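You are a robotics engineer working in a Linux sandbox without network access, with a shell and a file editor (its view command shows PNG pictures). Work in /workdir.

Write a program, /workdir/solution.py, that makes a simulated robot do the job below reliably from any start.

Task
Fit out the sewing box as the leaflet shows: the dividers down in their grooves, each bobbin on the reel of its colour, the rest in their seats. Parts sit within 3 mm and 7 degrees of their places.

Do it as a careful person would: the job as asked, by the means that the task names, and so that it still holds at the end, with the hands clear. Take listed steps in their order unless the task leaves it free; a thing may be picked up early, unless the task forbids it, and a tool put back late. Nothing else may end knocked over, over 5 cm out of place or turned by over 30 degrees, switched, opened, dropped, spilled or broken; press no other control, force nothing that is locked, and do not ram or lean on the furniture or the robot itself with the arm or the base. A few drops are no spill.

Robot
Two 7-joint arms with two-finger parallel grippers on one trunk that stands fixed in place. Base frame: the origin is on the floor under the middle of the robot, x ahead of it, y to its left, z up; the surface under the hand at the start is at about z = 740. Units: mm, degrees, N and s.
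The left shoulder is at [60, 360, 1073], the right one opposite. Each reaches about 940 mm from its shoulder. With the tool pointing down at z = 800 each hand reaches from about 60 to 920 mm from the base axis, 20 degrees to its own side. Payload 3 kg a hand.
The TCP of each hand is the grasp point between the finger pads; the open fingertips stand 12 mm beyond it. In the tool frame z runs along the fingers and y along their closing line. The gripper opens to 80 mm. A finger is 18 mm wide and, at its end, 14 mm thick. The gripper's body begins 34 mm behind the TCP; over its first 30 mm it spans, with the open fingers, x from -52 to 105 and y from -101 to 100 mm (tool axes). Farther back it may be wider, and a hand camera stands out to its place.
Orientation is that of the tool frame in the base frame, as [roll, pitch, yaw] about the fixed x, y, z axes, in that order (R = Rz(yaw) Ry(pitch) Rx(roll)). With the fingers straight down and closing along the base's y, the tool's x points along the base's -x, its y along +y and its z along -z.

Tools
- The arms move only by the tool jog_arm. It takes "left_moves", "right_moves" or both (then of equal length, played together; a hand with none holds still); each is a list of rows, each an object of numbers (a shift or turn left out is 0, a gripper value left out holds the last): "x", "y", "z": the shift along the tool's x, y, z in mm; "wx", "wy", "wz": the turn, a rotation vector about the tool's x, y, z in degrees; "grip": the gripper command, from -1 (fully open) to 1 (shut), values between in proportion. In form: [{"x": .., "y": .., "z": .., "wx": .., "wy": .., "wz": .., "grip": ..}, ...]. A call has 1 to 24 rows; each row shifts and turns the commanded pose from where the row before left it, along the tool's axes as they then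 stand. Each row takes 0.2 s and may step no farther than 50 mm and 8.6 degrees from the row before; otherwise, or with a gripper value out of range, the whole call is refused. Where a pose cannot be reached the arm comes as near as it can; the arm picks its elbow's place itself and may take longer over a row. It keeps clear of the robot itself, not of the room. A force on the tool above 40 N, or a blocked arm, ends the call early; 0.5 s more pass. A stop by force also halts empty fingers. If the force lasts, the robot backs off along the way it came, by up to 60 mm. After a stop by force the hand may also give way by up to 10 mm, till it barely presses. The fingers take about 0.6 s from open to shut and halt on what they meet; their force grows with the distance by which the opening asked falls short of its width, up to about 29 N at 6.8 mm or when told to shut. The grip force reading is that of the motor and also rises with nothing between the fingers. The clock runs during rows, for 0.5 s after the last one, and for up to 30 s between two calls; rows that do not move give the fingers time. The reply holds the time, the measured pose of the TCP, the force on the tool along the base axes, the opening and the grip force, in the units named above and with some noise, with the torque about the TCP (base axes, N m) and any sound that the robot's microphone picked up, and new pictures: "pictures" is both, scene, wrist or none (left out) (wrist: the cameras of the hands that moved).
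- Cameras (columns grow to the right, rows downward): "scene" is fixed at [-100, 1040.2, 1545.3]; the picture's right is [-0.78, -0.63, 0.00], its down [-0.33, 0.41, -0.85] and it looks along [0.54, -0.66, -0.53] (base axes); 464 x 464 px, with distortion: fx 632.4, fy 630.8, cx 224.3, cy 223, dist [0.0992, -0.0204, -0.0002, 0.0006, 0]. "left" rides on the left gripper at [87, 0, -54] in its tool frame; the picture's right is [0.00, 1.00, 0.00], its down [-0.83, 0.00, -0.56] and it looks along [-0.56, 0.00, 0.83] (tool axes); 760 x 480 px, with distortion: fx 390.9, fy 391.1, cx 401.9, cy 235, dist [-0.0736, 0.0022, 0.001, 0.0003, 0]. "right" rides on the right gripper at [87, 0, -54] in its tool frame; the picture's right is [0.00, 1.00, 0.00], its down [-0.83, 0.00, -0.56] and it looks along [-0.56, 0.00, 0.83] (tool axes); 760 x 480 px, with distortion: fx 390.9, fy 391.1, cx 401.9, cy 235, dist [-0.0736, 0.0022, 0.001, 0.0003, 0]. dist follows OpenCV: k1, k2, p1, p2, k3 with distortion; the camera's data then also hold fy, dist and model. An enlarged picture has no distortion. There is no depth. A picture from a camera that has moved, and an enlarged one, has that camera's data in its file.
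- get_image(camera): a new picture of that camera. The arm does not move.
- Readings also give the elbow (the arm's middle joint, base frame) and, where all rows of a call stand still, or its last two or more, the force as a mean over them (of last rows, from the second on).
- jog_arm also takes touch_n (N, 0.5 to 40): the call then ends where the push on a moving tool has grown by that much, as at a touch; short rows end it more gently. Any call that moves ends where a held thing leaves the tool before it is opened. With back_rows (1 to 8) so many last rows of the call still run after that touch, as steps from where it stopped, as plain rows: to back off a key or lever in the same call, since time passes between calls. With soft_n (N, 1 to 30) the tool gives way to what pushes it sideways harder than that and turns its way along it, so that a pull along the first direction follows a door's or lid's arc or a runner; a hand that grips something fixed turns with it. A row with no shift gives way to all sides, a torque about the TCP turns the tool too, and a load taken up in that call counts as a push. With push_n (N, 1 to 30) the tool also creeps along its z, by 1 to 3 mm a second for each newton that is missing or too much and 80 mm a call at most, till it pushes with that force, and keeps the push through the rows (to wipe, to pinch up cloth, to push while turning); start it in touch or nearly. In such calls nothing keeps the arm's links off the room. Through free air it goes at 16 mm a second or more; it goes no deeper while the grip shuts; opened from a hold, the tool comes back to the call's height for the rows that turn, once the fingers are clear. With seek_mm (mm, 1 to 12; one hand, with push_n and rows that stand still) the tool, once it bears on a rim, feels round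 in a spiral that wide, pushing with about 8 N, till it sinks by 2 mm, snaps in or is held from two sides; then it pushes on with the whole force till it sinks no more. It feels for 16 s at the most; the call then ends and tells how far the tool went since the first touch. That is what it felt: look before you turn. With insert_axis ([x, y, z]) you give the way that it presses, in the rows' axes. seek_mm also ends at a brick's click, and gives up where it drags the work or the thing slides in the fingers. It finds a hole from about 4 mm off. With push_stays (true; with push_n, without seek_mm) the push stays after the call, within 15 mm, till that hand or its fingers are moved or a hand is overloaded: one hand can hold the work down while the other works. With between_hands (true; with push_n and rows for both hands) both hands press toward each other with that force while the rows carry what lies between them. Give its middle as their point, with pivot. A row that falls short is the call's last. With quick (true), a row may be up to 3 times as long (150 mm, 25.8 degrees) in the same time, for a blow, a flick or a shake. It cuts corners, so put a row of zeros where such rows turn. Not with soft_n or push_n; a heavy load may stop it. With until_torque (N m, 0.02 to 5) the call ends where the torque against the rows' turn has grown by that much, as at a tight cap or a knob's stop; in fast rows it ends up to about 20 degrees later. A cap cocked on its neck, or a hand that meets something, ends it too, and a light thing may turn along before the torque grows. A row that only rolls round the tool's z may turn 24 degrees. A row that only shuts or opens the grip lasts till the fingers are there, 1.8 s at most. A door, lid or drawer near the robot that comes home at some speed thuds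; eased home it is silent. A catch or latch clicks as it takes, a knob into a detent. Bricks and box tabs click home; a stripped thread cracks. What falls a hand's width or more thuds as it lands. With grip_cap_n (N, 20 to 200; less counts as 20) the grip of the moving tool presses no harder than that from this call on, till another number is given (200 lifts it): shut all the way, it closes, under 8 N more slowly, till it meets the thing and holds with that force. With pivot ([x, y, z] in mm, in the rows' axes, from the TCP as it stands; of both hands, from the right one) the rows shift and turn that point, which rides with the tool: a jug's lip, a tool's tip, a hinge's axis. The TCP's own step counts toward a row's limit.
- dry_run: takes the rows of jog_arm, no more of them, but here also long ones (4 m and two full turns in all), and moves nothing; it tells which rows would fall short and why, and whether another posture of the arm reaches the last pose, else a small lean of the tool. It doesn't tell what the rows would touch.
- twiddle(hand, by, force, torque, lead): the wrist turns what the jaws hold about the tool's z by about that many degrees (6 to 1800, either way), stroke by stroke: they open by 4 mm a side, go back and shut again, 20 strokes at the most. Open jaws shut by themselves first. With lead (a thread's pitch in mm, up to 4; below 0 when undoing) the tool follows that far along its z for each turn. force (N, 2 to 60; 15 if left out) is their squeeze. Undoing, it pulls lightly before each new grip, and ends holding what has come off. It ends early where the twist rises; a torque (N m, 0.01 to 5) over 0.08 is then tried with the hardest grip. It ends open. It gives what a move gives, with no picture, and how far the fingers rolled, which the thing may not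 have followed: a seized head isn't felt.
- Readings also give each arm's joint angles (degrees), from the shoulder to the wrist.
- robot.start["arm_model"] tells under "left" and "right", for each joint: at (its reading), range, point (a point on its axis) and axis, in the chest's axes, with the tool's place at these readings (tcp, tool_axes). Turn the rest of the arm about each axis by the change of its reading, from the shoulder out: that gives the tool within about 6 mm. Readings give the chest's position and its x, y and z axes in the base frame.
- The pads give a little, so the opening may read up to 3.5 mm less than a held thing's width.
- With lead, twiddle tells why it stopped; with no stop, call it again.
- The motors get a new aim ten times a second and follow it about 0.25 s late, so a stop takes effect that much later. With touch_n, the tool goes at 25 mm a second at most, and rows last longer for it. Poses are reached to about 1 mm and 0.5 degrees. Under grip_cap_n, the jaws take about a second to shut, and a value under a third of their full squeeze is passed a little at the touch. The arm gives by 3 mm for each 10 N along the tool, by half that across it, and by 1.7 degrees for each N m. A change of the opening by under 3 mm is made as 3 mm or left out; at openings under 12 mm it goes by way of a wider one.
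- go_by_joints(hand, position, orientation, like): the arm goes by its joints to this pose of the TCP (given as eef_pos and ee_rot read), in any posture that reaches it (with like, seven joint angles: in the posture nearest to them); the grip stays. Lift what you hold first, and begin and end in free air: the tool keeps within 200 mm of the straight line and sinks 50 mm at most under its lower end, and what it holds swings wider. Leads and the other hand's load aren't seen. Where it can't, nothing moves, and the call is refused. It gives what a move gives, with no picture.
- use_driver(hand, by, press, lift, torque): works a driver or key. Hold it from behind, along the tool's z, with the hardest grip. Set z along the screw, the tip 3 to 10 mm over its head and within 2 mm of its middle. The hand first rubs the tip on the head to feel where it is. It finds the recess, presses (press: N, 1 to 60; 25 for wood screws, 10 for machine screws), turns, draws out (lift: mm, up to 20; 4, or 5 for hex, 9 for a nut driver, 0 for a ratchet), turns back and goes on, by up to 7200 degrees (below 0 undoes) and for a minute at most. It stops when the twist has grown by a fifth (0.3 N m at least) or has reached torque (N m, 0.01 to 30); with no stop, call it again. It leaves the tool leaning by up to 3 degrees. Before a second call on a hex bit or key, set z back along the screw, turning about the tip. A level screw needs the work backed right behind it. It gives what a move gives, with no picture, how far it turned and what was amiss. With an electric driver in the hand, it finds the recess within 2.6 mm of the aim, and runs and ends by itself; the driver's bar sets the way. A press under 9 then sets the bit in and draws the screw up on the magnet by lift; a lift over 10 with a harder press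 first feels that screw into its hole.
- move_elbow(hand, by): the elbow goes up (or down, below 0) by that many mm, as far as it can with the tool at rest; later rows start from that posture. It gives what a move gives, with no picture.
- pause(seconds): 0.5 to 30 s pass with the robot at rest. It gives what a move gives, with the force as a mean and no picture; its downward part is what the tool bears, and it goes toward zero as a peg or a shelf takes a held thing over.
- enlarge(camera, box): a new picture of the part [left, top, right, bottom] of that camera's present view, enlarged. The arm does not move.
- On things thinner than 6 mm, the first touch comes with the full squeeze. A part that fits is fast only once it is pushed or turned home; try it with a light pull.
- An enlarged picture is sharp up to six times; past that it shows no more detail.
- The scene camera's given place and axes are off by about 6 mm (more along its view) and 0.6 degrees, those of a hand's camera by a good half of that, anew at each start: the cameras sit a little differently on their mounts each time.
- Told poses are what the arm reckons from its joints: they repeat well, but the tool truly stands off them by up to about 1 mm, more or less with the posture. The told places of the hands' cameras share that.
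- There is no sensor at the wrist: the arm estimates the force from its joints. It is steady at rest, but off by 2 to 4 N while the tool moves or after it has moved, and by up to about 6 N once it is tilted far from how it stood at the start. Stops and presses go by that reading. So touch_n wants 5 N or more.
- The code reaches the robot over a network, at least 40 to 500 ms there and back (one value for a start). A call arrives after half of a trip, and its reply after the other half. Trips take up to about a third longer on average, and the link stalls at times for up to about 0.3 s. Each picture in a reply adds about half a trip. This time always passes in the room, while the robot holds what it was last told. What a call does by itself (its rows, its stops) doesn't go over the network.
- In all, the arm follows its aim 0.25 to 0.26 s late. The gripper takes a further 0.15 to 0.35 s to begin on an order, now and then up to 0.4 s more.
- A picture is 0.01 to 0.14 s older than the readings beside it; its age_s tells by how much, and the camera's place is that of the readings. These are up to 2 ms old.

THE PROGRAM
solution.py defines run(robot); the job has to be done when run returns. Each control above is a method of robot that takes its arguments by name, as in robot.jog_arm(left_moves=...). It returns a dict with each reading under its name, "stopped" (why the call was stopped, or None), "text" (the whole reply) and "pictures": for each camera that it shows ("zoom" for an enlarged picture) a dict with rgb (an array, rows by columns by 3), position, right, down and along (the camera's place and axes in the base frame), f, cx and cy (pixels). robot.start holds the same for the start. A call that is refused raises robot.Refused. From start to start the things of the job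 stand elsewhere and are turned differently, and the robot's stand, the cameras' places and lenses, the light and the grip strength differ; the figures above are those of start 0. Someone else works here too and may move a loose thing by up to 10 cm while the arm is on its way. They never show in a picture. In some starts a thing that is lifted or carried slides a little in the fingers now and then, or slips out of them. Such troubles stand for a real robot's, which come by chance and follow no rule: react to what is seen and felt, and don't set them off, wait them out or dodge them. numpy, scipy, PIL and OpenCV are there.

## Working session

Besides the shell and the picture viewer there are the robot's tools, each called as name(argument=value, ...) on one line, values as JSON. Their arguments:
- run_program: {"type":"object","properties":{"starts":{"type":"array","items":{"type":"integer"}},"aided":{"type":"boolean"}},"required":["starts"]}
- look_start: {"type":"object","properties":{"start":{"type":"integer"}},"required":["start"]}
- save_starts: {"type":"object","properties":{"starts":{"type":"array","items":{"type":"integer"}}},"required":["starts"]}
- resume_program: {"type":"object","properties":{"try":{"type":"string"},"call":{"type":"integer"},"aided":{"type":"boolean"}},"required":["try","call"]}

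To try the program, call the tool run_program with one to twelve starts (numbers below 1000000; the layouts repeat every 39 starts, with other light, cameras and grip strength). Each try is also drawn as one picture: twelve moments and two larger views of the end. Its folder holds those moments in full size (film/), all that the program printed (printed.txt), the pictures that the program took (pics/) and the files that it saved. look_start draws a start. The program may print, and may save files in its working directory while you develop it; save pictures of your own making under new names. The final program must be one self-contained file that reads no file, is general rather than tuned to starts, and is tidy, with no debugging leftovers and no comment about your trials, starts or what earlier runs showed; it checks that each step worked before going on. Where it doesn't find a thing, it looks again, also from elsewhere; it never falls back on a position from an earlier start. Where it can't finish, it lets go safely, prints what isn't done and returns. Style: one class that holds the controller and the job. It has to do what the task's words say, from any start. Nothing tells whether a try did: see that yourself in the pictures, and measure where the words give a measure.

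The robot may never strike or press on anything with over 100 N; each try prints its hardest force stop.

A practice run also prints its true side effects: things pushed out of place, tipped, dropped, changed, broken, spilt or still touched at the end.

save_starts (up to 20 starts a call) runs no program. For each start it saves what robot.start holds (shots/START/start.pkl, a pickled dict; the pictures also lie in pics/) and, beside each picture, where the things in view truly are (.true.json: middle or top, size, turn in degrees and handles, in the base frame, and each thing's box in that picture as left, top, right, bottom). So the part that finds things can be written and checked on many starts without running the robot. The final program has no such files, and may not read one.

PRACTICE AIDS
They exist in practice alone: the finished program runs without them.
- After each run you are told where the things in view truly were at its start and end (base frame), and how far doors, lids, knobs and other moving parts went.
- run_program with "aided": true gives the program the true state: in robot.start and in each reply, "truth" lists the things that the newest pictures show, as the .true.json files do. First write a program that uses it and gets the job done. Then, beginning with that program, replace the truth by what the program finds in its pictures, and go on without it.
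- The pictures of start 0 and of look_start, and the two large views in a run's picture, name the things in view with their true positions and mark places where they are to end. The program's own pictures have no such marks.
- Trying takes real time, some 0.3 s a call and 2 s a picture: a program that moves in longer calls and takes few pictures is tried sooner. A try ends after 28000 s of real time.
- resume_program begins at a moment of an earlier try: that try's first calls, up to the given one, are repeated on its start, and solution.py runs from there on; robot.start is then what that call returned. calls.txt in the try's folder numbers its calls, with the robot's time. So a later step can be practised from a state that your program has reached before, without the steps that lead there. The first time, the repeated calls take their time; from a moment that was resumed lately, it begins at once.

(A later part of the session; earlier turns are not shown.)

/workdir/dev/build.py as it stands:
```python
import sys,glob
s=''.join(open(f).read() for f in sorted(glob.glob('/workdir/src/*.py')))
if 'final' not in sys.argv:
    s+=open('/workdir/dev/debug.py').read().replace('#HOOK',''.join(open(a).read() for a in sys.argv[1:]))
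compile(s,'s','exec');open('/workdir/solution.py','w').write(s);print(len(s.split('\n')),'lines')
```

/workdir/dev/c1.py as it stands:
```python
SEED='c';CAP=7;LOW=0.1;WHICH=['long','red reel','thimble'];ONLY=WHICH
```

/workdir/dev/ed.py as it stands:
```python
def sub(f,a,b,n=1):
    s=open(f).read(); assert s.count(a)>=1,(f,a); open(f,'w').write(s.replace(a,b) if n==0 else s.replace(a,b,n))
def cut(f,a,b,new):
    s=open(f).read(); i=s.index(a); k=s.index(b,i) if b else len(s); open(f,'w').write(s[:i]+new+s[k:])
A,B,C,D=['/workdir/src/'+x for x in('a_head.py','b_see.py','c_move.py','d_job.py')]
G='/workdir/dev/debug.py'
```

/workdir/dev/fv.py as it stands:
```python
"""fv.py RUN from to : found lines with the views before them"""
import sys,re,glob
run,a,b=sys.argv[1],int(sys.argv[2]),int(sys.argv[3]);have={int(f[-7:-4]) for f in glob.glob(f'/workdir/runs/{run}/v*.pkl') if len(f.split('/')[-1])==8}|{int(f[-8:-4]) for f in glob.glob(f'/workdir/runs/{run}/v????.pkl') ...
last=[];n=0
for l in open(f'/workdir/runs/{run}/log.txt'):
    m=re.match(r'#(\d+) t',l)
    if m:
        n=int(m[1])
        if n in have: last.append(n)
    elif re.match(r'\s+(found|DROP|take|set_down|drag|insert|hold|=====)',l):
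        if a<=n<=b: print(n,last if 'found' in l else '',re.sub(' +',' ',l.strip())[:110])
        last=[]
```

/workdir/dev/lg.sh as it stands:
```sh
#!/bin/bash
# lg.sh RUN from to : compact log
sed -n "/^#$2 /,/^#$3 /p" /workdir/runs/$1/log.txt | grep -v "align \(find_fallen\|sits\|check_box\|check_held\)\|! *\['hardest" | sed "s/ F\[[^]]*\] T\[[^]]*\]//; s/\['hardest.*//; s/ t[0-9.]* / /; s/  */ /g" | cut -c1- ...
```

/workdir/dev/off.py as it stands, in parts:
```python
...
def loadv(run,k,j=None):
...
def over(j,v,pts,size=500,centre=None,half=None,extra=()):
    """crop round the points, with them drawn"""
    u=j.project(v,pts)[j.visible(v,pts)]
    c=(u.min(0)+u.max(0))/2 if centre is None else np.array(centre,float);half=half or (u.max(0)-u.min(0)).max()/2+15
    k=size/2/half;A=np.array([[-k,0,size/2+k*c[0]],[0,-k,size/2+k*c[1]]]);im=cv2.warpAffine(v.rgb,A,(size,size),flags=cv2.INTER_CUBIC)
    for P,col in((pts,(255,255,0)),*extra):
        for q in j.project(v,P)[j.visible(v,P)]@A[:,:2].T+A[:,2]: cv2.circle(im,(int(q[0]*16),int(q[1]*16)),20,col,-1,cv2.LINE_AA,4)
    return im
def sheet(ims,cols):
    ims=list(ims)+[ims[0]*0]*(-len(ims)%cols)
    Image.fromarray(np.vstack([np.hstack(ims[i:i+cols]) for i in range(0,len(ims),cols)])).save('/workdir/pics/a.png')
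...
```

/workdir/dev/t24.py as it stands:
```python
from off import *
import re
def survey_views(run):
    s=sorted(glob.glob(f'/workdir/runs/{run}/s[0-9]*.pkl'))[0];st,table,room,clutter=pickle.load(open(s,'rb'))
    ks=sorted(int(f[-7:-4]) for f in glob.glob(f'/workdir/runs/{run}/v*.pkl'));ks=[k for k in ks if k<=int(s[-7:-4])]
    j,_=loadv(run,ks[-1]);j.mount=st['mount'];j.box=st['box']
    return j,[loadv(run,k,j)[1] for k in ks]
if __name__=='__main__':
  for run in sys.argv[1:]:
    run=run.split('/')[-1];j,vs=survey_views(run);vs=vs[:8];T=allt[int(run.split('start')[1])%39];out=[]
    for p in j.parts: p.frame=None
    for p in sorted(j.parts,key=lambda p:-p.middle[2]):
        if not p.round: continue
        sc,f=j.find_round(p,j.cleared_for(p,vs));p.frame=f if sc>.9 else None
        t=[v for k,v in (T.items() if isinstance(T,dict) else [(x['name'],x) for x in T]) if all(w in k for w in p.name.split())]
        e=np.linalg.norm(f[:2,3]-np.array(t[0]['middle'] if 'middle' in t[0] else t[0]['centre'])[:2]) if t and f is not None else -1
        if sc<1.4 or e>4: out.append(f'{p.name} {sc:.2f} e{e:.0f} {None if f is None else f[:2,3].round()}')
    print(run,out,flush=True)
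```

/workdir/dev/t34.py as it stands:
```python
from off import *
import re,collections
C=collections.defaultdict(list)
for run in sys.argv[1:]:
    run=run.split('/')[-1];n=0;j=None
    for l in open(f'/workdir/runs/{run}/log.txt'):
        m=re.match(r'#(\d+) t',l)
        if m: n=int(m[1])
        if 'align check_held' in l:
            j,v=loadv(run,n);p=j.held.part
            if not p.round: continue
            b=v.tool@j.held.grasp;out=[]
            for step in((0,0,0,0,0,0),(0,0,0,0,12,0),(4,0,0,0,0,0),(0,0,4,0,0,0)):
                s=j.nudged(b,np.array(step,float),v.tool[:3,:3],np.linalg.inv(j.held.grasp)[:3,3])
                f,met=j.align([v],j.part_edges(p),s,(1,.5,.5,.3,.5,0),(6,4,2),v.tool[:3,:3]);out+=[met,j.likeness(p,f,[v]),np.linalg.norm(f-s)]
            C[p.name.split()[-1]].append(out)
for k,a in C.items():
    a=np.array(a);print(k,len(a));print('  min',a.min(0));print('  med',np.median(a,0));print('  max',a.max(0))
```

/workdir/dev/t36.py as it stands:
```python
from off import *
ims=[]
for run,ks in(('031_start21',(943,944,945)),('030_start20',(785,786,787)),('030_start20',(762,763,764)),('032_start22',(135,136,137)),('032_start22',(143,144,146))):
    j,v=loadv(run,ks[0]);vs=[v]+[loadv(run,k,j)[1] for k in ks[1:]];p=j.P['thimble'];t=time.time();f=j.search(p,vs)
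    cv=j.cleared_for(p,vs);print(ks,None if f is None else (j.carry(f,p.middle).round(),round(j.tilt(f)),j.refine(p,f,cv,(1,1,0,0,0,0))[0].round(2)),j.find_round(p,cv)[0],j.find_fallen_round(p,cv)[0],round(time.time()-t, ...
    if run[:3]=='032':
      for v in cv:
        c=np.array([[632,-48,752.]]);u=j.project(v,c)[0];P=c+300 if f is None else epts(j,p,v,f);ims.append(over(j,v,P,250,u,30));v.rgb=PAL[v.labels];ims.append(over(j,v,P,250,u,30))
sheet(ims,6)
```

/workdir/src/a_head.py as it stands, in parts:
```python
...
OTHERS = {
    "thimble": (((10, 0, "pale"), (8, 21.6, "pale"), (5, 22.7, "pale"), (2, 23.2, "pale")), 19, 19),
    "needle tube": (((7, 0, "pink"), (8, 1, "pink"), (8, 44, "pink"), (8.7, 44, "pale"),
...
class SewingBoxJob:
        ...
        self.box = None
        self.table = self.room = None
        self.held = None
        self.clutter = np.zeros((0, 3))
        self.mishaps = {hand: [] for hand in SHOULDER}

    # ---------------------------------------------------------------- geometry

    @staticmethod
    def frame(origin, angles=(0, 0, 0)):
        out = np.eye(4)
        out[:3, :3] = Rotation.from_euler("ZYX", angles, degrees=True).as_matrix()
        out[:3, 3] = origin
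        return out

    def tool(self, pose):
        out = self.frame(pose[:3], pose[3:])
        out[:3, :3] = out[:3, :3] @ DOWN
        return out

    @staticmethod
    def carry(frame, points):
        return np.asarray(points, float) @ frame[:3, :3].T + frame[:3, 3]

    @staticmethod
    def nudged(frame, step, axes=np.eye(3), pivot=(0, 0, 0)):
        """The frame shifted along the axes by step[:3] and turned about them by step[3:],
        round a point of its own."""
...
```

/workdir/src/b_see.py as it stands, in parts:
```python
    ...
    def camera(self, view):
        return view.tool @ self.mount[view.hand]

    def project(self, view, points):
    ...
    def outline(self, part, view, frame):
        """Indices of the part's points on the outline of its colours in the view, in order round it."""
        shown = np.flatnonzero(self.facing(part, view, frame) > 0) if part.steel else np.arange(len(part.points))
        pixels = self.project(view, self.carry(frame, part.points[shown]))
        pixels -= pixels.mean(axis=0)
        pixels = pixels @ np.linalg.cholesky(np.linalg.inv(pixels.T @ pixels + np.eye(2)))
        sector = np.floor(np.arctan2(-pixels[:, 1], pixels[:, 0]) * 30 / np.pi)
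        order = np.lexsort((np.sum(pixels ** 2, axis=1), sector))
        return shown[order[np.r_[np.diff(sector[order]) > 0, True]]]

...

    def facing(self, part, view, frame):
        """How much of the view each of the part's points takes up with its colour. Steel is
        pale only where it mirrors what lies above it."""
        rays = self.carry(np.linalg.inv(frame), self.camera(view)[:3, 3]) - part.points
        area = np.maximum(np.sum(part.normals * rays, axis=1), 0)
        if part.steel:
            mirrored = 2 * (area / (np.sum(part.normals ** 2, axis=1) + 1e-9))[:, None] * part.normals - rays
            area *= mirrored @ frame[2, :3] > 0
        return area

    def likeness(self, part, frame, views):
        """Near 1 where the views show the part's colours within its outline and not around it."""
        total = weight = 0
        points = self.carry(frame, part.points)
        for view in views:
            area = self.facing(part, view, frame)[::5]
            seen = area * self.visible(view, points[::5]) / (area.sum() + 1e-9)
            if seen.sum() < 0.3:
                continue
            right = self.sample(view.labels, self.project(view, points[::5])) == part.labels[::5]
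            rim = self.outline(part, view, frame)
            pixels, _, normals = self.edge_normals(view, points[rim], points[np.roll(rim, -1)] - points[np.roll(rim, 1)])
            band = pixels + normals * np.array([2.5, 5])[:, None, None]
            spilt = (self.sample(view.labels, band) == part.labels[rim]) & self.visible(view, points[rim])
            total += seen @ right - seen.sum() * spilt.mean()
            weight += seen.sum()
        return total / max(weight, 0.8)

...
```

View /workdir/pics/a.png

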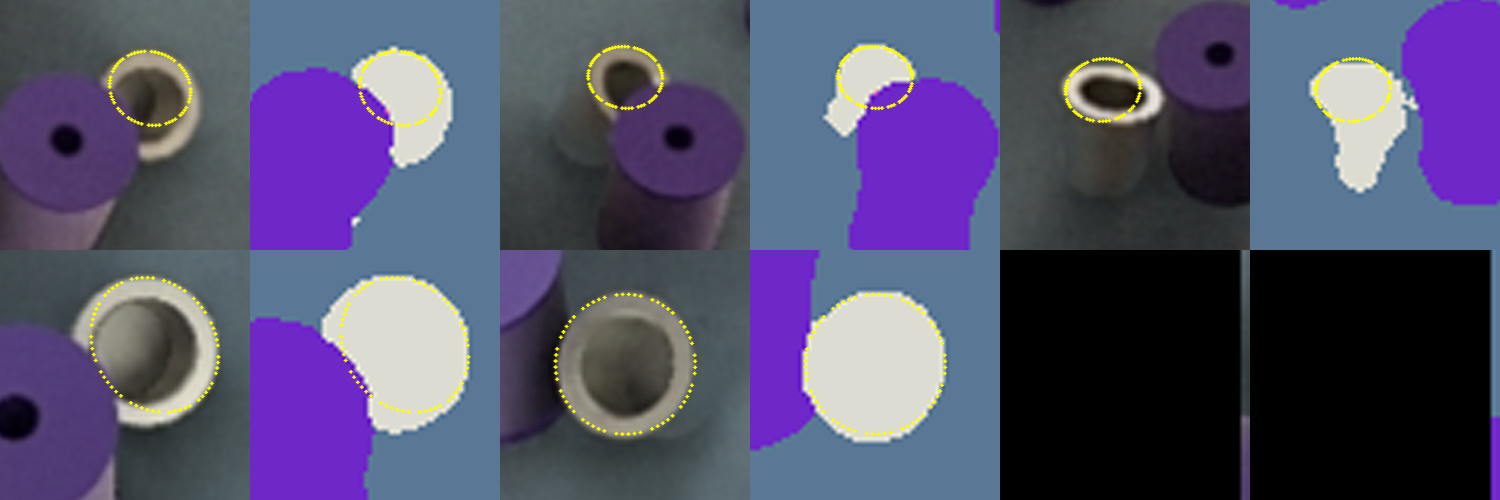

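```bash
cd /workdir && sed -i 's/"thimble": (((10, 0, "pale"), (8, 21.6/"thimble": (((10.4, 0, "pale"), (8, 21.6/' src/a_head.py && cd dev && python3 t36.py & cd /workdir/dev; sed -i "s/if sc<1.4 or e>4/if sc<1.2 or e>4 or p.steel/" t24.py; python3 t24.py ../runs/028* ../runs/031* ../runs/032* | cut -c1-120; python3 t34.py ../runs/028* | grep -A3 thimble; wait
```

```text
(943, 944, 945) (array([644., 145., 763.]), 0, np.float64(1.86)) 1.0326020014423851 1.8604317632636032 13.8
(785, 786, 787) (array([653.,  60., 752.]), 0, np.float64(1.62)) 1.6100904852109204 1.6290512112740148 5.8
(762, 763, 764) None 0.8121116932918252 0.8223014605775546 7.7
028_start13 ['thimble 1.89 e-1 [ 734. -207.]']
028_start14 ['thimble 1.44 e-1 [640. -34.]']
028_start3 ['thimble 1.75 e-1 [447. 100.]']
028_start34 ['thimble 1.87 e-1 [438.  95.]']
028_start35 ['thimble 1.76 e-1 [684.  66.]']
028_start38 ['thimble 1.68 e-1 [ 864. -255.]']
028_start5 ['thimble 1.75 e-1 [782. 165.]']
028_start8 ['thimble 1.64 e-1 [669. 113.]']
thimble 7
  min [ 0.58  0.36  0.4   0.28 -0.02  0.45  0.32 -0.04  0.24  0.15 -0.13  0.61]
  med [0.67 0.42 0.75 0.42 0.02 0.95 0.37 0.03 0.67 0.37 0.01 1.25]
  max [0.85 0.52 1.09 0.53 0.11 1.18 0.82 0.35 2.21 0.52 0.17 1.78]core:479: RuntimeWarning: Mean of empty slice.
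numpy/_core/_methods.py:136: RuntimeWarning: invalid value encountered in divide
  ret = um.true_divide(
Traceback (most recent call last):
  File "/workdir/dev/t36.py", line 4, in <module>
    j,v=loadv(run,ks[0]);vs=[v]+[loadv(run,k,j)[1] for k in ks[1:]];p=j.P['thimble'];t=time.time();f=j.search(p,vs)
                                                                                                     ~~~~~~~~^^^^^^
  File "core", line 1161, in search
  File "core", line 604, in find_fallen_round
  File "core", line 563, in refine
  File "core", line 379, in align
  File "core", line 489, in edges_of
  File "core", line 483, in outline
IndexError: boolean index did not match indexed array along axis 0; size of axis is 0 but size of corresponding boolean axis is 1
Traceback (most recent call last):
  File "/workdir/dev/t24.py", line 10, in <module>
    run=run.split('/')[-1];j,vs=survey_views(run);vs=vs[:8];T=allt[int(run.split('start')[1])%39];out=[]
                                ~~~~~~~~~~~~^^^^^
  File "/workdir/dev/t24.py", line 7, in survey_views
    return j,[loadv(run,k,j)[1] for k in ks]
              ~~~~~^^^^^^^^^
  File "/workdir/dev/off.py", line 13, in loadv
    h,p,r,st=pickle.load(open(f'/workdir/runs/{run}/v{k:03d}.pkl','rb'));p['rgb']=cv2.imdecode(p['rgb'],1)
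                         ~~~~^^^^^^^^^^^^^^^^^^^^^^^^^^^^^^^^^^^^^^^^^^
FileNotFoundError: [Errno 2] No such file or directory: '/workdir/runs/031_start21/v006.pkl'
```

```bash
cd /workdir && PYTHONPATH=dev python3 - <<'E'
from ed import *
sub(B,'''        shown = np.flatnonzero(self.facing(part, view, frame) > 0) if part.steel else np.arange(len(part.points))
''','''        shown = np.flatnonzero(self.coloured(part, frame))
''')
cut(B,'    def facing(','    def likeness(','''    @staticmethod
    def coloured(part, frame):
        """Which of the part's points show their colour: steel mirrors the table, except where
        it faces upward."""
        return (part.normals @ frame[2, :3] > 0.6 * np.linalg.norm(part.normals, axis=1)) | (not part.steel)

    def facing(self, part, view, frame):
        """How much of the view each of the part's points takes up with its colour."""
        eye = self.carry(np.linalg.inv(frame), self.camera(view)[:3, 3])
        return np.maximum(np.sum(part.normals * (eye - part.points), axis=1), 0) * self.coloured(part, frame)

''')
E
cd dev && python3 t36.py & cd /workdir/dev; python3 t24.py ../runs/028* | cut -c1-120; python3 t34.py ../runs/028* | grep -A3 thimble; wait
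```

```text
(943, 944, 945) (array([644., 145., 763.]), 0, np.float64(1.86)) 1.0326020014423851 1.8604317632636032 12.0
(785, 786, 787) (array([653.,  60., 752.]), 0, np.float64(1.62)) 1.6100904852109204 1.636952046419697 5.2
(762, 763, 764) (array([634., -98., 752.]), 19, np.float64(1.13)) 0.6109100086522876 1.0029198642018131 7.3
(135, 136, 137) (array([634., -50., 752.]), 0, np.float64(0.99)) 0.987328907818116 1.0447068105123922 10.7
(143, 144, 146) (array([635., -48., 752.]), 158, np.float64(1.84)) 0.876298335686168 1.7122660098522169 6.4
028_start13 ['thimble 1.91 e-1 [ 734. -207.]']
028_start14 ['thimble 1.44 e-1 [640. -34.]']
028_start3 ['thimble 1.75 e-1 [447. 100.]']
028_start34 ['thimble 1.87 e-1 [438.  95.]']
028_start35 ['thimble 1.76 e-1 [684.  66.]']
028_start38 ['thimble 1.74 e-1 [ 864. -255.]']
028_start5 ['thimble 1.78 e-1 [782. 165.]']
028_start8 ['thimble 1.64 e-1 [669. 113.]']
thimble 7
  min [ 0.8   0.47  0.39  0.3   0.01  0.26  0.2  -0.05  0.15  0.2  -0.03  0.22]
  med [0.97 0.53 0.62 0.4  0.45 0.7  0.28 0.03 1.07 0.37 0.   0.84]
  max [1.   0.68 1.08 0.63 0.57 1.63 0.97 0.52 2.14 0.43 0.04 1.24]
```

```bash
cd /workdir; echo "SEED='d';CAP=7;LOW=0.0;WHICH=['divider'];ONLY=WHICH" > dev/c1.py && python3 dev/build.py dev/h_drop.py dev/c1.py && python3 -m pyflakes solution.py 2>/dev/null | head
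```

```text
1681 lines
```

run_program(starts=[23,24,25,26,27,28], aided=true)

```text
start 23: the program ran to its end; ended at 913 s after 244 calls; force stops 0; side effects: none; picture: runs/033_start23/film.png
truly, at the start (base frame, mm): sewing box middle [598.0, 245.0, 774.0], turned -94.0 degrees; long divider middle [679.0, 538.0, 759.0], turned -7.0 degrees; short divider middle [675.0, 502.0, 759.0], turned -7.0 degrees; short divider middle [670.0, 467.0, 759.0], turned -7.0 degrees; red cotton reel middle [866.0, -28.0, 760.0], turned -89.0 degrees; red bobbin middle [754.0, 368.0, 746.0], turned 5.0 degrees; yellow cotton reel middle [432.0, 179.0, 760.0], turned 154.0 degrees; yellow bobbin middle [739.0, 75.0, 746.0], turned -157.0 degrees; green cotton reel middle [745.0, -128.0, 760.0], turned 129.0 degrees; green bobbin middle [356.0, -163.0, 746.0], turned 22.0 degrees; blue cotton reel middle [667.0, 68.0, 760.0], turned -88.0 degrees; blue bobbin middle [348.0, 214.0, 746.0], turned 30.0 degrees; purple cotton reel middle [645.0, -48.0, 760.0], turned -98.0 degrees; purple bobbin middle [551.0, -46.0, 746.0], turned -29.0 degrees; needle tube middle [597.0, 51.0, 772.0], turned 146.0 degrees; round tape measure middle [349.0, 90.0, 750.0], turned -83.0 degrees
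truly, at the end (base frame, mm): sewing box middle [597.0, 245.0, 774.0], turned -94.0 degrees; long divider middle [597.0, 245.0, 765.0], turned -94.0 degrees; short divider middle [600.0, 289.0, 765.0], turned -4.0 degrees; short divider middle [594.0, 200.0, 765.0], turned 176.0 degrees; red cotton reel middle [866.0, -28.0, 760.0], turned -89.0 degrees; red bobbin middle [754.0, 368.0, 746.0], turned 5.0 degrees; yellow cotton reel middle [432.0, 179.0, 760.0], turned 154.0 degrees; yellow bobbin middle [739.0, 75.0, 746.0], turned -157.0 degrees; green cotton reel middle [745.0, -128.0, 760.0], turned 129.0 degrees; green bobbin middle [356.0, -163.0, 746.0], turned 22.0 degrees; blue cotton reel middle [667.0, 68.0, 760.0], turned -88.0 degrees; blue bobbin middle [348.0, 214.0, 746.0], turned 30.0 degrees; purple cotton reel middle [645.0, -48.0, 760.0], turned -98.0 degrees; purple bobbin middle [551.0, -46.0, 746.0], turned -29.0 degrees; needle tube middle [597.0, 51.0, 772.0], turned 146.0 degrees; round tape measure middle [349.0, 90.0, 750.0], turned -83.0 degrees
#19 long divider ok 39 @-136,25,50/8
#58 first short divider ok 85 @-159,28,5/106 drag @-182,4,2/101 set_down @-42,-181,2/101 pass_over
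#143 second short divider ok 101 it was not found @-87,20,40/98 set_down @-43,-181,2/101 pass_over

start 24: the program ran to its end; ended at 841 s after 234 calls; force stops 0; side effects: none; picture: runs/033_start24/film.png
truly, at the start (base frame, mm): sewing box middle [576.0, 136.0, 774.0], turned -89.0 degrees; long divider middle [541.0, 411.0, 759.0], turned 29.0 degrees; short divider middle [559.0, 379.0, 759.0], turned 29.0 degrees; short divider middle [576.0, 348.0, 759.0], turned 29.0 degrees; red cotton reel middle [622.0, -197.0, 760.0], turned 175.0 degrees; red bobbin middle [694.0, -78.0, 746.0], turned -99.0 degrees; yellow cotton reel middle [874.0, -162.0, 760.0], turned 128.0 degrees; yellow bobbin middle [551.0, -274.0, 746.0], turned -34.0 degrees; green cotton reel middle [402.0, 15.0, 760.0], turned 169.0 degrees; green bobbin middle [762.0, 133.0, 746.0], turned 66.0 degrees; blue cotton reel middle [726.0, 189.0, 760.0], turned 32.0 degrees; blue bobbin middle [421.0, -135.0, 746.0], turned -51.0 degrees; purple cotton reel middle [617.0, -272.0, 760.0], turned 166.0 degrees; purple bobbin middle [780.0, -241.0, 746.0], turned -134.0 degrees; needle tube middle [753.0, 26.0, 772.0], turned 71.0 degrees; round tape measure middle [686.0, -167.0, 750.0], turned 86.0 degrees
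truly, at the end (base frame, mm): sewing box middle [576.0, 136.0, 774.0], turned -89.0 degrees; long divider middle [576.0, 136.0, 765.0], turned 91.0 degrees; short divider middle [576.0, 91.0, 765.0], turned -179.0 degrees; short divider middle [576.0, 180.0, 765.0], turned 1.0 degrees; red cotton reel middle [622.0, -197.0, 760.0], turned 175.0 degrees; red bobbin middle [694.0, -78.0, 746.0], turned -99.0 degrees; yellow cotton reel middle [874.0, -162.0, 760.0], turned 128.0 degrees; yellow bobbin middle [551.0, -274.0, 746.0], turned -34.0 degrees; green cotton reel middle [402.0, 15.0, 760.0], turned 169.0 degrees; green bobbin middle [762.0, 133.0, 746.0], turned 66.0 degrees; blue cotton reel middle [726.0, 189.0, 760.0], turned 32.0 degrees; blue bobbin middle [421.0, -135.0, 746.0], turned -51.0 degrees; purple cotton reel middle [617.0, -272.0, 760.0], turned 166.0 degrees; purple bobbin middle [780.0, -241.0, 746.0], turned -134.0 degrees; needle tube middle [753.0, 26.0, 772.0], turned 71.0 degrees; round tape measure middle [686.0, -167.0, 750.0], turned 86.0 degrees
#18 long divider ok 69 @-255,-44,17/98 set_down @-166,-194,3/101 pass_over
#87 first short divider ok 69 @-173,10,2/100 set_down @-86,-134,2/79 pass_over
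#156 second short divider ok 78 @-186,10,27/83 set_down @-127,-153,2/101 pass_over

start 25: the program ran to its end; ended at 914 s after 257 calls; force stops 0; side effects: none; picture: runs/033_start25/film.png
truly, at the start (base frame, mm): sewing box middle [565.0, 236.0, 774.0], turned -83.0 degrees; long divider middle [555.0, 501.0, 759.0], turned -2.0 degrees; short divider middle [554.0, 465.0, 759.0], turned -2.0 degrees; short divider middle [553.0, 429.0, 759.0], turned -2.0 degrees; red cotton reel middle [444.0, 1.0, 760.0], turned -178.0 degrees; red bobbin middle [739.0, 198.0, 746.0], turned -123.0 degrees; yellow cotton reel middle [629.0, -44.0, 760.0], turned -2.0 degrees; yellow bobbin middle [682.0, -203.0, 746.0], turned 15.0 degrees; green cotton reel middle [460.0, -111.0, 760.0], turned -145.0 degrees; green bobbin middle [426.0, 243.0, 746.0], turned 138.0 degrees; blue cotton reel middle [363.0, -117.0, 760.0], turned 57.0 degrees; blue bobbin middle [683.0, -94.0, 746.0], turned 122.0 degrees; purple cotton reel middle [583.0, 53.0, 760.0], turned -56.0 degrees; purple bobbin middle [667.0, 41.0, 746.0], turned 118.0 degrees; needle tube middle [525.0, 3.0, 772.0], turned 75.0 degrees; round tape measure middle [840.0, -79.0, 750.0], turned 165.0 degrees
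truly, at the end (base frame, mm): sewing box middle [565.0, 236.0, 774.0], turned -83.0 degrees; long divider middle [565.0, 236.0, 765.0], turned 97.0 degrees; short divider middle [559.0, 280.0, 765.0], turned -173.0 degrees; short divider middle [571.0, 191.0, 765.0], turned -173.0 degrees; red cotton reel middle [444.0, 1.0, 760.0], turned -178.0 degrees; red bobbin middle [739.0, 198.0, 746.0], turned -123.0 degrees; yellow cotton reel middle [629.0, -44.0, 760.0], turned -2.0 degrees; yellow bobbin middle [682.0, -203.0, 746.0], turned 15.0 degrees; green cotton reel middle [460.0, -111.0, 760.0], turned -145.0 degrees; green bobbin middle [426.0, 243.0, 746.0], turned 138.0 degrees; blue cotton reel middle [363.0, -117.0, 760.0], turned 57.0 degrees; blue bobbin middle [683.0, -94.0, 746.0], turned 122.0 degrees; purple cotton reel middle [583.0, 53.0, 760.0], turned -56.0 degrees; purple bobbin middle [667.0, 41.0, 746.0], turned 118.0 degrees; needle tube middle [525.0, 3.0, 772.0], turned 75.0 degrees; round tape measure middle [840.0, -79.0, 750.0], turned 165.0 degrees
#18 long divider ok 72 @-165,-7,2/99 set_down @-9,-206,3/101 pass_over
#90 first short divider ok 71 @-138,6,39/92 set_down @-109,-192,3/101 pass_over
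#161 second short divider ok 96 @-112,-14,45/91 the fingers did not get ho @-111,-11,38/71 set_down it fell short set_down @-69,-197,2/79 pass_over

start 26: the program ran to its end; ended at 979 s after 222 calls; force stops 0; side effects: none; picture: runs/033_start26/film.png
truly, at the start (base frame, mm): sewing box middle [695.0, 226.0, 774.0], turned -72.0 degrees; long divider middle [553.0, 543.0, 759.0], turned 24.0 degrees; short divider middle [568.0, 511.0, 759.0], turned 24.0 degrees; short divider middle [583.0, 478.0, 759.0], turned 24.0 degrees; red cotton reel middle [528.0, 351.0, 760.0], turned 22.0 degrees; red bobbin middle [507.0, 291.0, 746.0], turned -85.0 degrees; yellow cotton reel middle [472.0, -185.0, 760.0], turned 56.0 degrees; yellow bobbin middle [514.0, -132.0, 746.0], turned -138.0 degrees; green cotton reel middle [590.0, -7.0, 760.0], turned 163.0 degrees; green bobbin middle [829.0, -125.0, 746.0], turned 153.0 degrees; blue cotton reel middle [535.0, 113.0, 760.0], turned -144.0 degrees; blue bobbin middle [679.0, -21.0, 746.0], turned -113.0 degrees; purple cotton reel middle [601.0, -77.0, 760.0], turned -90.0 degrees; purple bobbin middle [722.0, -2.0, 746.0], turned 176.0 degrees; needle tube middle [673.0, 31.0, 772.0], turned 125.0 degrees; round tape measure middle [399.0, 245.0, 750.0], turned 31.0 degrees
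truly, at the end (base frame, mm): sewing box middle [695.0, 225.0, 774.0], turned -73.0 degrees; long divider middle [695.0, 226.0, 765.0], turned 107.0 degrees; short divider middle [505.0, 205.0, 742.0], turned 138.0 degrees; short divider middle [527.0, 226.0, 742.0], turned 137.0 degrees; red cotton reel middle [528.0, 351.0, 760.0], turned 22.0 degrees; red bobbin middle [507.0, 291.0, 746.0], turned -85.0 degrees; yellow cotton reel middle [472.0, -185.0, 760.0], turned 56.0 degrees; yellow bobbin middle [514.0, -132.0, 746.0], turned -138.0 degrees; green cotton reel middle [590.0, -7.0, 760.0], turned 163.0 degrees; blue cotton reel middle [535.0, 113.0, 760.0], turned -144.0 degrees; blue bobbin middle [679.0, -21.0, 746.0], turned -113.0 degrees; purple cotton reel middle [601.0, -77.0, 760.0], turned -90.0 degrees; needle tube middle [673.0, 31.0, 772.0], turned 125.0 degrees; round tape measure middle [399.0, 245.0, 750.0], turned 31.0 degrees; tomato pincushion middle [509.0, -49.0, 762.0], turned 46.0 degrees; divider holder middle [567.0, 512.0, 747.0], turned -65.0 degrees
#19 long divider ok 71 @-146,-42,39/80 set_down @-8,-243,3/100 pass_over insert stopped at 2.7
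#90 first short divider FAIL 132 @-279,-31,27/33 set_down @-41,-182,8/57 the fingers did not get ho @-38,-186,1/78 pass_over the fingers met something  @-38,-186,1/78 pass_over the fingers met something  @-38,-186,0/80 pass_over the

start 27: the program ran to its end; ended at 934 s after 261 calls; force stops 0; side effects: none; picture: runs/033_start27/film.png
truly, at the start (base frame, mm): sewing box middle [491.0, 280.0, 774.0], turned -164.0 degrees; long divider middle [540.0, 508.0, 759.0], turned -5.0 degrees; short divider middle [537.0, 473.0, 759.0], turned -5.0 degrees; short divider middle [534.0, 437.0, 759.0], turned -5.0 degrees; red cotton reel middle [548.0, 117.0, 760.0], turned -130.0 degrees; red bobbin middle [601.0, 22.0, 746.0], turned -16.0 degrees; yellow cotton reel middle [649.0, 38.0, 760.0], turned -4.0 degrees; yellow bobbin middle [690.0, 38.0, 746.0], turned 88.0 degrees; green cotton reel middle [367.0, 106.0, 760.0], turned -29.0 degrees; green bobbin middle [433.0, -23.0, 746.0], turned 137.0 degrees; blue cotton reel middle [734.0, 285.0, 760.0], turned -31.0 degrees; blue bobbin middle [471.0, 103.0, 746.0], turned 2.0 degrees; purple cotton reel middle [719.0, 118.0, 760.0], turned 93.0 degrees; purple bobbin middle [841.0, -7.0, 746.0], turned -4.0 degrees; needle tube middle [784.0, 206.0, 772.0], turned 159.0 degrees; round tape measure middle [722.0, -55.0, 750.0], turned 82.0 degrees
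truly, at the end (base frame, mm): sewing box middle [491.0, 281.0, 774.0], turned -163.0 degrees; long divider middle [491.0, 281.0, 765.0], turned -163.0 degrees; short divider middle [534.0, 294.0, 765.0], turned 107.0 degrees; short divider middle [448.0, 269.0, 765.0], turned 107.0 degrees; red cotton reel middle [548.0, 117.0, 760.0], turned -130.0 degrees; red bobbin middle [601.0, 22.0, 746.0], turned -16.0 degrees; yellow cotton reel middle [649.0, 38.0, 760.0], turned -4.0 degrees; yellow bobbin middle [690.0, 38.0, 746.0], turned 88.0 degrees; green cotton reel middle [367.0, 106.0, 760.0], turned -29.0 degrees; green bobbin middle [433.0, -23.0, 746.0], turned 137.0 degrees; blue cotton reel middle [734.0, 285.0, 760.0], turned -31.0 degrees; blue bobbin middle [471.0, 103.0, 746.0], turned 2.0 degrees; purple cotton reel middle [719.0, 118.0, 760.0], turned 93.0 degrees; purple bobbin middle [841.0, -7.0, 746.0], turned -4.0 degrees; needle tube middle [784.0, 206.0, 772.0], turned 159.0 degrees; round tape measure middle [722.0, -55.0, 750.0], turned 82.0 degrees
#19 long divider ok 73 @-46,-62,38/93 set_down @136,209,1/100 pass_over
#92 first short divider ok 84 @-95,-149,16/94 drag @-107,-184,16/81 set_down @155,204,2/100 pass_over SLID short [-0.2  0.3  0.9] 
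#176 second short divider ok 85 it is not where it was @-85,-135,17/15 @-9,-55,39/82 set_down @135,210,1/79 pass_over

start 28: the program ran to its end; ended at 1056 s after 267 calls; force stops 2, the hardest at 40 N; side effects: none; picture: runs/033_start28/film.png
truly, at the start (base frame, mm): sewing box middle [449.0, 120.0, 774.0], turned -7.0 degrees; long divider middle [579.0, 353.0, 759.0], turned -25.0 degrees; short divider middle [564.0, 320.0, 759.0], turned -25.0 degrees; short divider middle [548.0, 288.0, 759.0], turned -25.0 degrees; red cotton reel middle [687.0, -121.0, 760.0], turned 103.0 degrees; red bobbin middle [506.0, -193.0, 746.0], turned 143.0 degrees; yellow cotton reel middle [716.0, 106.0, 760.0], turned -51.0 degrees; yellow bobbin middle [586.0, -185.0, 746.0], turned 42.0 degrees; green cotton reel middle [513.0, -47.0, 760.0], turned -7.0 degrees; green bobbin middle [726.0, -259.0, 746.0], turned -92.0 degrees; blue cotton reel middle [842.0, -228.0, 760.0], turned 170.0 degrees; blue bobbin middle [337.0, -134.0, 746.0], turned 145.0 degrees; purple cotton reel middle [570.0, -59.0, 760.0], turned -139.0 degrees; purple bobbin middle [668.0, 225.0, 746.0], turned 127.0 degrees; needle tube middle [773.0, -126.0, 772.0], turned 80.0 degrees; round tape measure middle [656.0, 133.0, 750.0], turned 97.0 degrees
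truly, at the end (base frame, mm): sewing box middle [449.0, 120.0, 774.0], turned -7.0 degrees; long divider middle [449.0, 120.0, 765.0], turned -7.0 degrees; short divider middle [438.0, 311.0, 742.0], turned -55.0 degrees; short divider middle [415.0, 294.0, 742.0], turned -54.0 degrees; red cotton reel middle [687.0, -121.0, 760.0], turned 103.0 degrees; red bobbin middle [506.0, -193.0, 746.0], turned 143.0 degrees; yellow cotton reel middle [716.0, 106.0, 760.0], turned -51.0 degrees; yellow bobbin middle [586.0, -185.0, 746.0], turned 42.0 degrees; green cotton reel middle [513.0, -47.0, 760.0], turned -7.0 degrees; green bobbin middle [726.0, -259.0, 746.0], turned -92.0 degrees; blue cotton reel middle [842.0, -228.0, 760.0], turned 170.0 degrees; blue bobbin middle [337.0, -134.0, 746.0], turned 145.0 degrees; purple cotton reel middle [570.0, -59.0, 760.0], turned -139.0 degrees; purple bobbin middle [668.0, 225.0, 746.0], turned 127.0 degrees; needle tube middle [773.0, -126.0, 772.0], turned 80.0 degrees; round tape measure middle [656.0, 133.0, 750.0], turned 97.0 degrees
#18 long divider ok 117 @85,191,16/87 set_down !row 20 (left hand): the for @13,-197,2/79 pass_over !row 8 (left hand): the held it slipped out of the fing @7,2,26/80 set_down @12,-197,2/100 pass_over
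#135 first short divider FAIL 132 @76,180,24/56 set_down @-55,166,13/30 the fingers did not get ho @-55,167,12/39 the fingers did not get ho @-52,169,0/65 the fingers did not get ho @-46,179,5/69 !row 1 (left hand): the forc the finge
```

```bash
cd /workdir; python3 dev/fv.py 033_start26 90 135 | cut -c1-190; python3 dev/fv.py 033_start28 135 175 | cut -c1-190; dev/lg.sh 033_start26 110 118 | grep -v align; dev/lg.sh 033_start28 154 162 | grep -v align
```

```text
91  take first short divider left [549.87 502.16 770. 24.31 0. 0. ] 18.0
96  DROP first short divider 0.28
109 [100, 101, 102, 104, 105, 106, 107, 108, 109] found first short divider [581. 482. 767.] tilt 33 true [580.0, 487.0, 768.0] 0
109  take first short divider left [ 580.78 481.86 775.89 -155.37 0.11 0. ] 30.2
113  set_down
127 [119, 120, 121, 122, 123, 124, 125, 126, 127] found first short divider [509. 210. 748.] tilt 58 true [509.0, 211.0, 742.0] 90
127  take first short divider left [508.87 209.68 753. -42.57 0.05 0. ] 36.0
140  take first short divider left [545.04 325.6 770. -25.55 0. 0. ] 18.0
145  DROP first short divider 0.26
158 [149, 150, 151, 153, 154, 155, 156, 157, 158] found first short divider [547. 290. 764.] tilt 56 true [547.0, 292.0, 765.0] 46
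158  take first short divider left [496.45 313.66 767.88 -25.55 -0.27 0. ] 35.7
162  set_down
#110 l n19 p[581.1, 482.0, 820.5] r[-179.7, 0.0, 24.8] w30.6 
#111 l n14 {'touch_n': 8} p[581.8, 482.1, 776.1] r[-179.7, 0.0, 24.8] w30.6 
#112 l n1 p[581.7, 482.1, 776.3] r[179.8, -0.1, 24.8] w7.7 
#113 l n2 p[580.6, 481.7, 821.0] r[179.8, -0.1, 24.8] w7.7 
 set_down
#114 l n20 p[516.9, 218.7, 869.5] r[179.8, -0.1, 137.1] w7.7 
#115 l n7 p[517.1, 218.1, 785.0] r[158.0, 0.1, 137.4] w7.7 
#116 l n23 {'touch_n': 7} p[517.7, 218.7, 767.4] r[158.0, 0.1, 137.4] w7.7 row 16 (left hand): touch 
#117 l n1 p[517.8, 218.7, 767.4] r[158.0, 0.1, 137.4] w14.6 
#118 l n8 p[517.1, 218.4, 869.3] r[180.0, 0.0, 137.6] w14.6 
#154 l n15 p[446.3, 289.3, 990.1] r[-179.7, -9.1, 169.7] w80.0 
#155 l n15 p[497.9, 340.8, 990.9] r[179.7, -9.3, 99.7] w80.0 
#156 l n23 p[524.8, 247.7, 954.4] r[-179.9, -8.9, -118.3] w80.0 
#157 l n15 p[501.0, 296.8, 954.3] r[180.0, -9.3, 171.9] w80.0 
#158 l n15 p[537.4, 335.8, 954.7] r[-180.0, -9.0, 101.9] w80.0 
 found first short divider [547. 290. 764.] tilt 56 true [547.0, 292.0, 765.0] 46
 take first short divider left [496.45 313.66 767.88 -25.55 -0.27 0. ] 35.7
#159 l n14 p[496.6, 314.0, 812.9] r[179.9, 0.2, 154.3] w35.8 
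#160 l n14 {'touch_n': 8} p[496.7, 313.6, 768.2] r[179.9, 0.2, 154.3] w35.8 
#161 l n1 p[496.6, 313.5, 768.2] r[180.0, 0.2, 154.2] w7.1 
#162 l n2 p[496.6, 313.7, 813.4] r[179.9, 0.2, 154.3] w7.1 
```

```bash
cd /workdir/dev && cat > t32.py <<'E'
from off import *
ims=[]
for a in sys.argv[1:]:
    run,k,x,y,*h=a.split(':');j,v=loadv(run,int(k));c=np.array([[float(x),float(y),760]]);ims.append(over(j,v,c+[0,0,900],380,j.project(v,c)[0],float(h[0]) if h else 130))
sheet(ims,4)
E
python3 t32.py 033_start26:107:580:485 033_start26:108:580:485 033_start26:109:580:485 033_start26:126:515:215 033_start28:156:547:290 033_start28:157:547:290 033_start28:158:547:290 033_start28:158:500:310
```

```text
(no output)
```

View /workdir/pics/a.png

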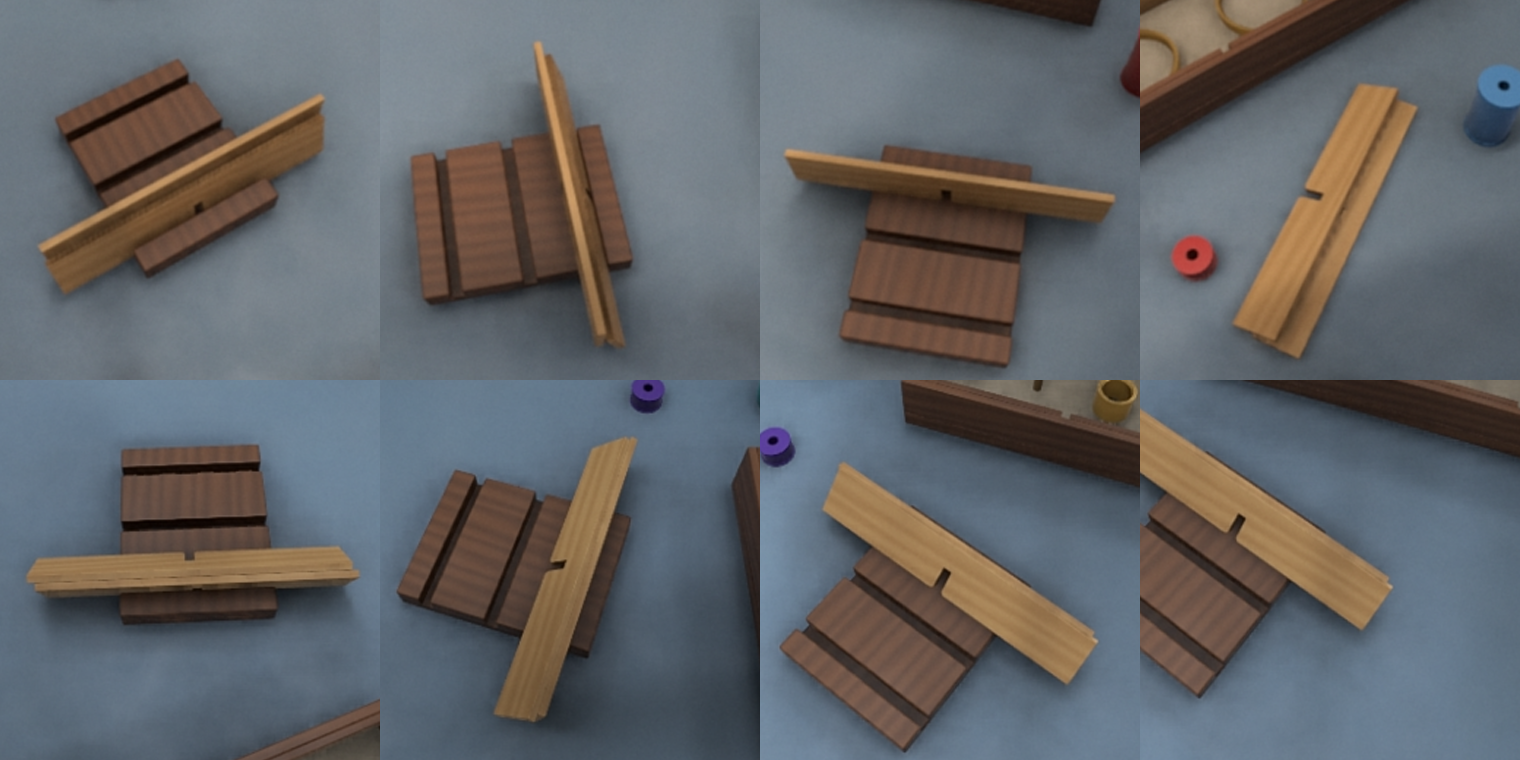

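```bash
cd /workdir && dev/lg.sh 033_start28 37 50 | grep -v align | tail -14; echo ...; dev/lg.sh 033_start28 58 88 | grep -v align | grep -v "w80\|w79" | tail -24; echo ...; dev/lg.sh 033_start25 198 212 | grep -v align | grep -v "w80\|w79"; cat runs/028*/log.txt | awk '/take /{n=$2 $3; if($3=="short")n="short"; c=0} / n1 /&&n{for(i=1;i<=NF;i++) if($i~/^w[0-9]/){w=substr($i,2)+0; k=n; sub(/(red|yellow|green|blue|purple)/,"",k); sub(/left|right/,"",k); if(!(k in lo)||w<lo[k])lo[k]=w; if(w>hi[k])hi[k]=w}; n=""} END{for(k in lo)print k,lo[k],hi[k]}'
```

```text
#39 l n14 {'touch_n': 8} p[469.8, 342.1, 766.8] r[-180.0, 0.4, 154.4] w39.7 
#40 l n1 p[469.9, 342.1, 766.8] r[-180.0, 0.4, 154.4] w24.8 
#41 l n2 p[469.2, 341.7, 811.5] r[180.0, 0.3, 154.4] w24.8 
 set_down
#42 l n18 p[351.4, -44.3, 862.9] r[-179.8, -0.1, 158.2] w24.8 
#43 l n5 p[351.0, -44.5, 777.6] r[179.8, 0.2, 158.7] w24.8 
#44 l n22 {'touch_n': 7} p[351.4, -44.5, 752.7] r[179.8, 0.2, 158.7] w24.8 row 20 (left hand): the force on the tool passed its li
 ! row 20 (left hand): the force on the tool passed its limit a 
#45 l n1 p[351.3, -44.5, 752.5] r[179.8, 0.2, 158.7] w31.8 
#46 l n6 p[350.8, -44.4, 863.2] r[180.0, 0.1, 158.4] w31.8 
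#47 l n15 p[393.1, 74.2, 1007.7] r[-179.8, -9.2, -141.8] w79.6 
#48 l n15 p[388.4, 157.4, 1008.0] r[-179.8, -9.0, 148.3] w79.6 
#49 l n15 p[465.1, 190.1, 1008.3] r[180.0, -9.0, 78.3] w79.6 
#50 l n20 p[400.4, 519.3, 1050.7] r[179.9, 0.1, 179.9] w79.6 
...
#60 r n1 p[353.3, -43.7, 753.5] r[-180.0, 0.0, -21.5] w24.8 
#61 r n2 p[353.2, -44.2, 797.7] r[-180.0, 0.0, -21.5] w24.8 
#62 r n24 p[574.7, 48.8, 932.9] r[-180.0, -0.1, -179.8] w24.8 
#63 r n2 p[574.7, 48.8, 932.9] r[180.0, -0.1, 180.0] w24.8 
#64 r n12 p[575.1, 48.6, 933.0] r[90.1, -0.2, 179.9] w24.8 
#65 l n20 p[406.5, 60.4, 1063.3] r[179.9, -0.3, 180.0] w59.6 
 take long divider left [480.9 59.73 944.31 -0.08 0.2 0. ] 18.0
#66 l n10 p[480.8, 59.9, 988.1] r[179.9, -0.3, 180.0] w17.6 
#67 l n14 {'touch_n': 8} p[480.9, 59.7, 943.9] r[179.9, -0.3, 180.0] w17.6 
#68 l n1 p[480.8, 59.7, 944.0] r[179.9, -0.3, 180.0] w3.4 
#69 r n1 p[574.9, 48.9, 932.9] r[90.2, -0.2, -180.0] w40.8 
#70 r n4 p[574.8, -70.9, 932.7] r[90.2, -0.2, 179.9] w40.8 
#71 l n3 p[481.0, 59.8, 989.3] r[179.9, -0.3, 180.0] w3.4 
#72 r n18 p[399.8, -420.3, 1049.9] r[180.0, 0.1, -179.9] w40.8 
#73 l n11 p[449.4, 119.6, 854.6] r[-180.0, -0.1, 173.5] w0.0 row 8 (left hand): the held thing left the tool; the commanded pose i
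 ! row 8 (left hand): the held thing left the tool; the command ['heard: thud']
#74 l n1 p[449.4, 119.6, 854.6] r[-180.0, -0.1, 173.5] w12.0 
#75 l n4 p[448.9, 119.8, 923.9] r[179.9, -0.1, 173.5] w12.0 
 found long divider [458. 121. 767.] tilt 81 true [457.0, 122.0, 768.0] 90
 take long divider left [ 495.87 116.06 779.9 -186.8 6.01 0. ] 39.6
#85 l n17 p[495.4, 116.2, 824.4] r[-179.9, -6.2, -6.8] w39.8 
#86 l n14 {'touch_n': 8} p[495.8, 115.7, 780.5] r[-179.9, -6.2, -6.8] w39.8 
#87 l n1 p[495.9, 115.6, 780.6] r[-179.9, -6.2, -6.8] w25.2 
#88 l n2 p[495.6, 116.5, 824.9] r[-179.9, -6.2, -6.7] w25.2 
...
 found second short divider [541. 344. 778.] tilt 72 true [540.0, 344.0, 777.0] 80
 take second short divider left [579.64 389.7 800.12 49.58 -14.08 0. ] 38.6
#201 l n24 p[579.6, 390.1, 845.6] r[179.9, 14.3, -130.7] w38.2 
#202 l n14 {'touch_n': 8} p[579.4, 389.7, 800.4] r[179.9, 14.3, -130.7] w38.2 
#203 l n1 p[579.3, 389.7, 800.4] r[179.9, 14.3, -130.7] w24.7 
#204 l n2 p[579.7, 389.7, 844.9] r[180.0, 14.0, -130.3] w24.5 
 set_down
#205 l n24 p[364.5, 331.0, 872.6] r[179.8, 3.4, 61.1] w24.5 
#206 l n11 p[313.0, 316.0, 872.8] r[180.0, 1.0, 18.6] w24.5 
#207 l n4 p[312.9, 315.5, 943.1] r[180.0, 1.0, 18.6] w24.7 
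 set_down
#208 l n9 p[300.7, 255.8, 862.4] r[180.0, -0.1, 22.0] w24.5 
#209 l n5 p[300.8, 256.4, 777.4] r[179.9, -0.1, 22.0] w24.5 
#210 l n22 {'touch_n': 7} p[300.9, 256.1, 752.0] r[180.0, -0.1, 22.0] w24.5 row 20 (left hand): touch 
#211 l n1 p[300.9, 256.1, 752.0] r[180.0, -0.1, 22.0] w31.5 
#212 l n6 p[300.7, 256.3, 862.4] r[-179.9, 0.4, 22.0] w31.5 
thimble 18.7 19.1
bobbin 19.1 19.9
longdivider 3.1 3.4
needletube 16.5 16.9
short 0 3.4
pincushion 51.9 52.6
reel 25.6 26.3
tapemeasure 42.4 42.9
```

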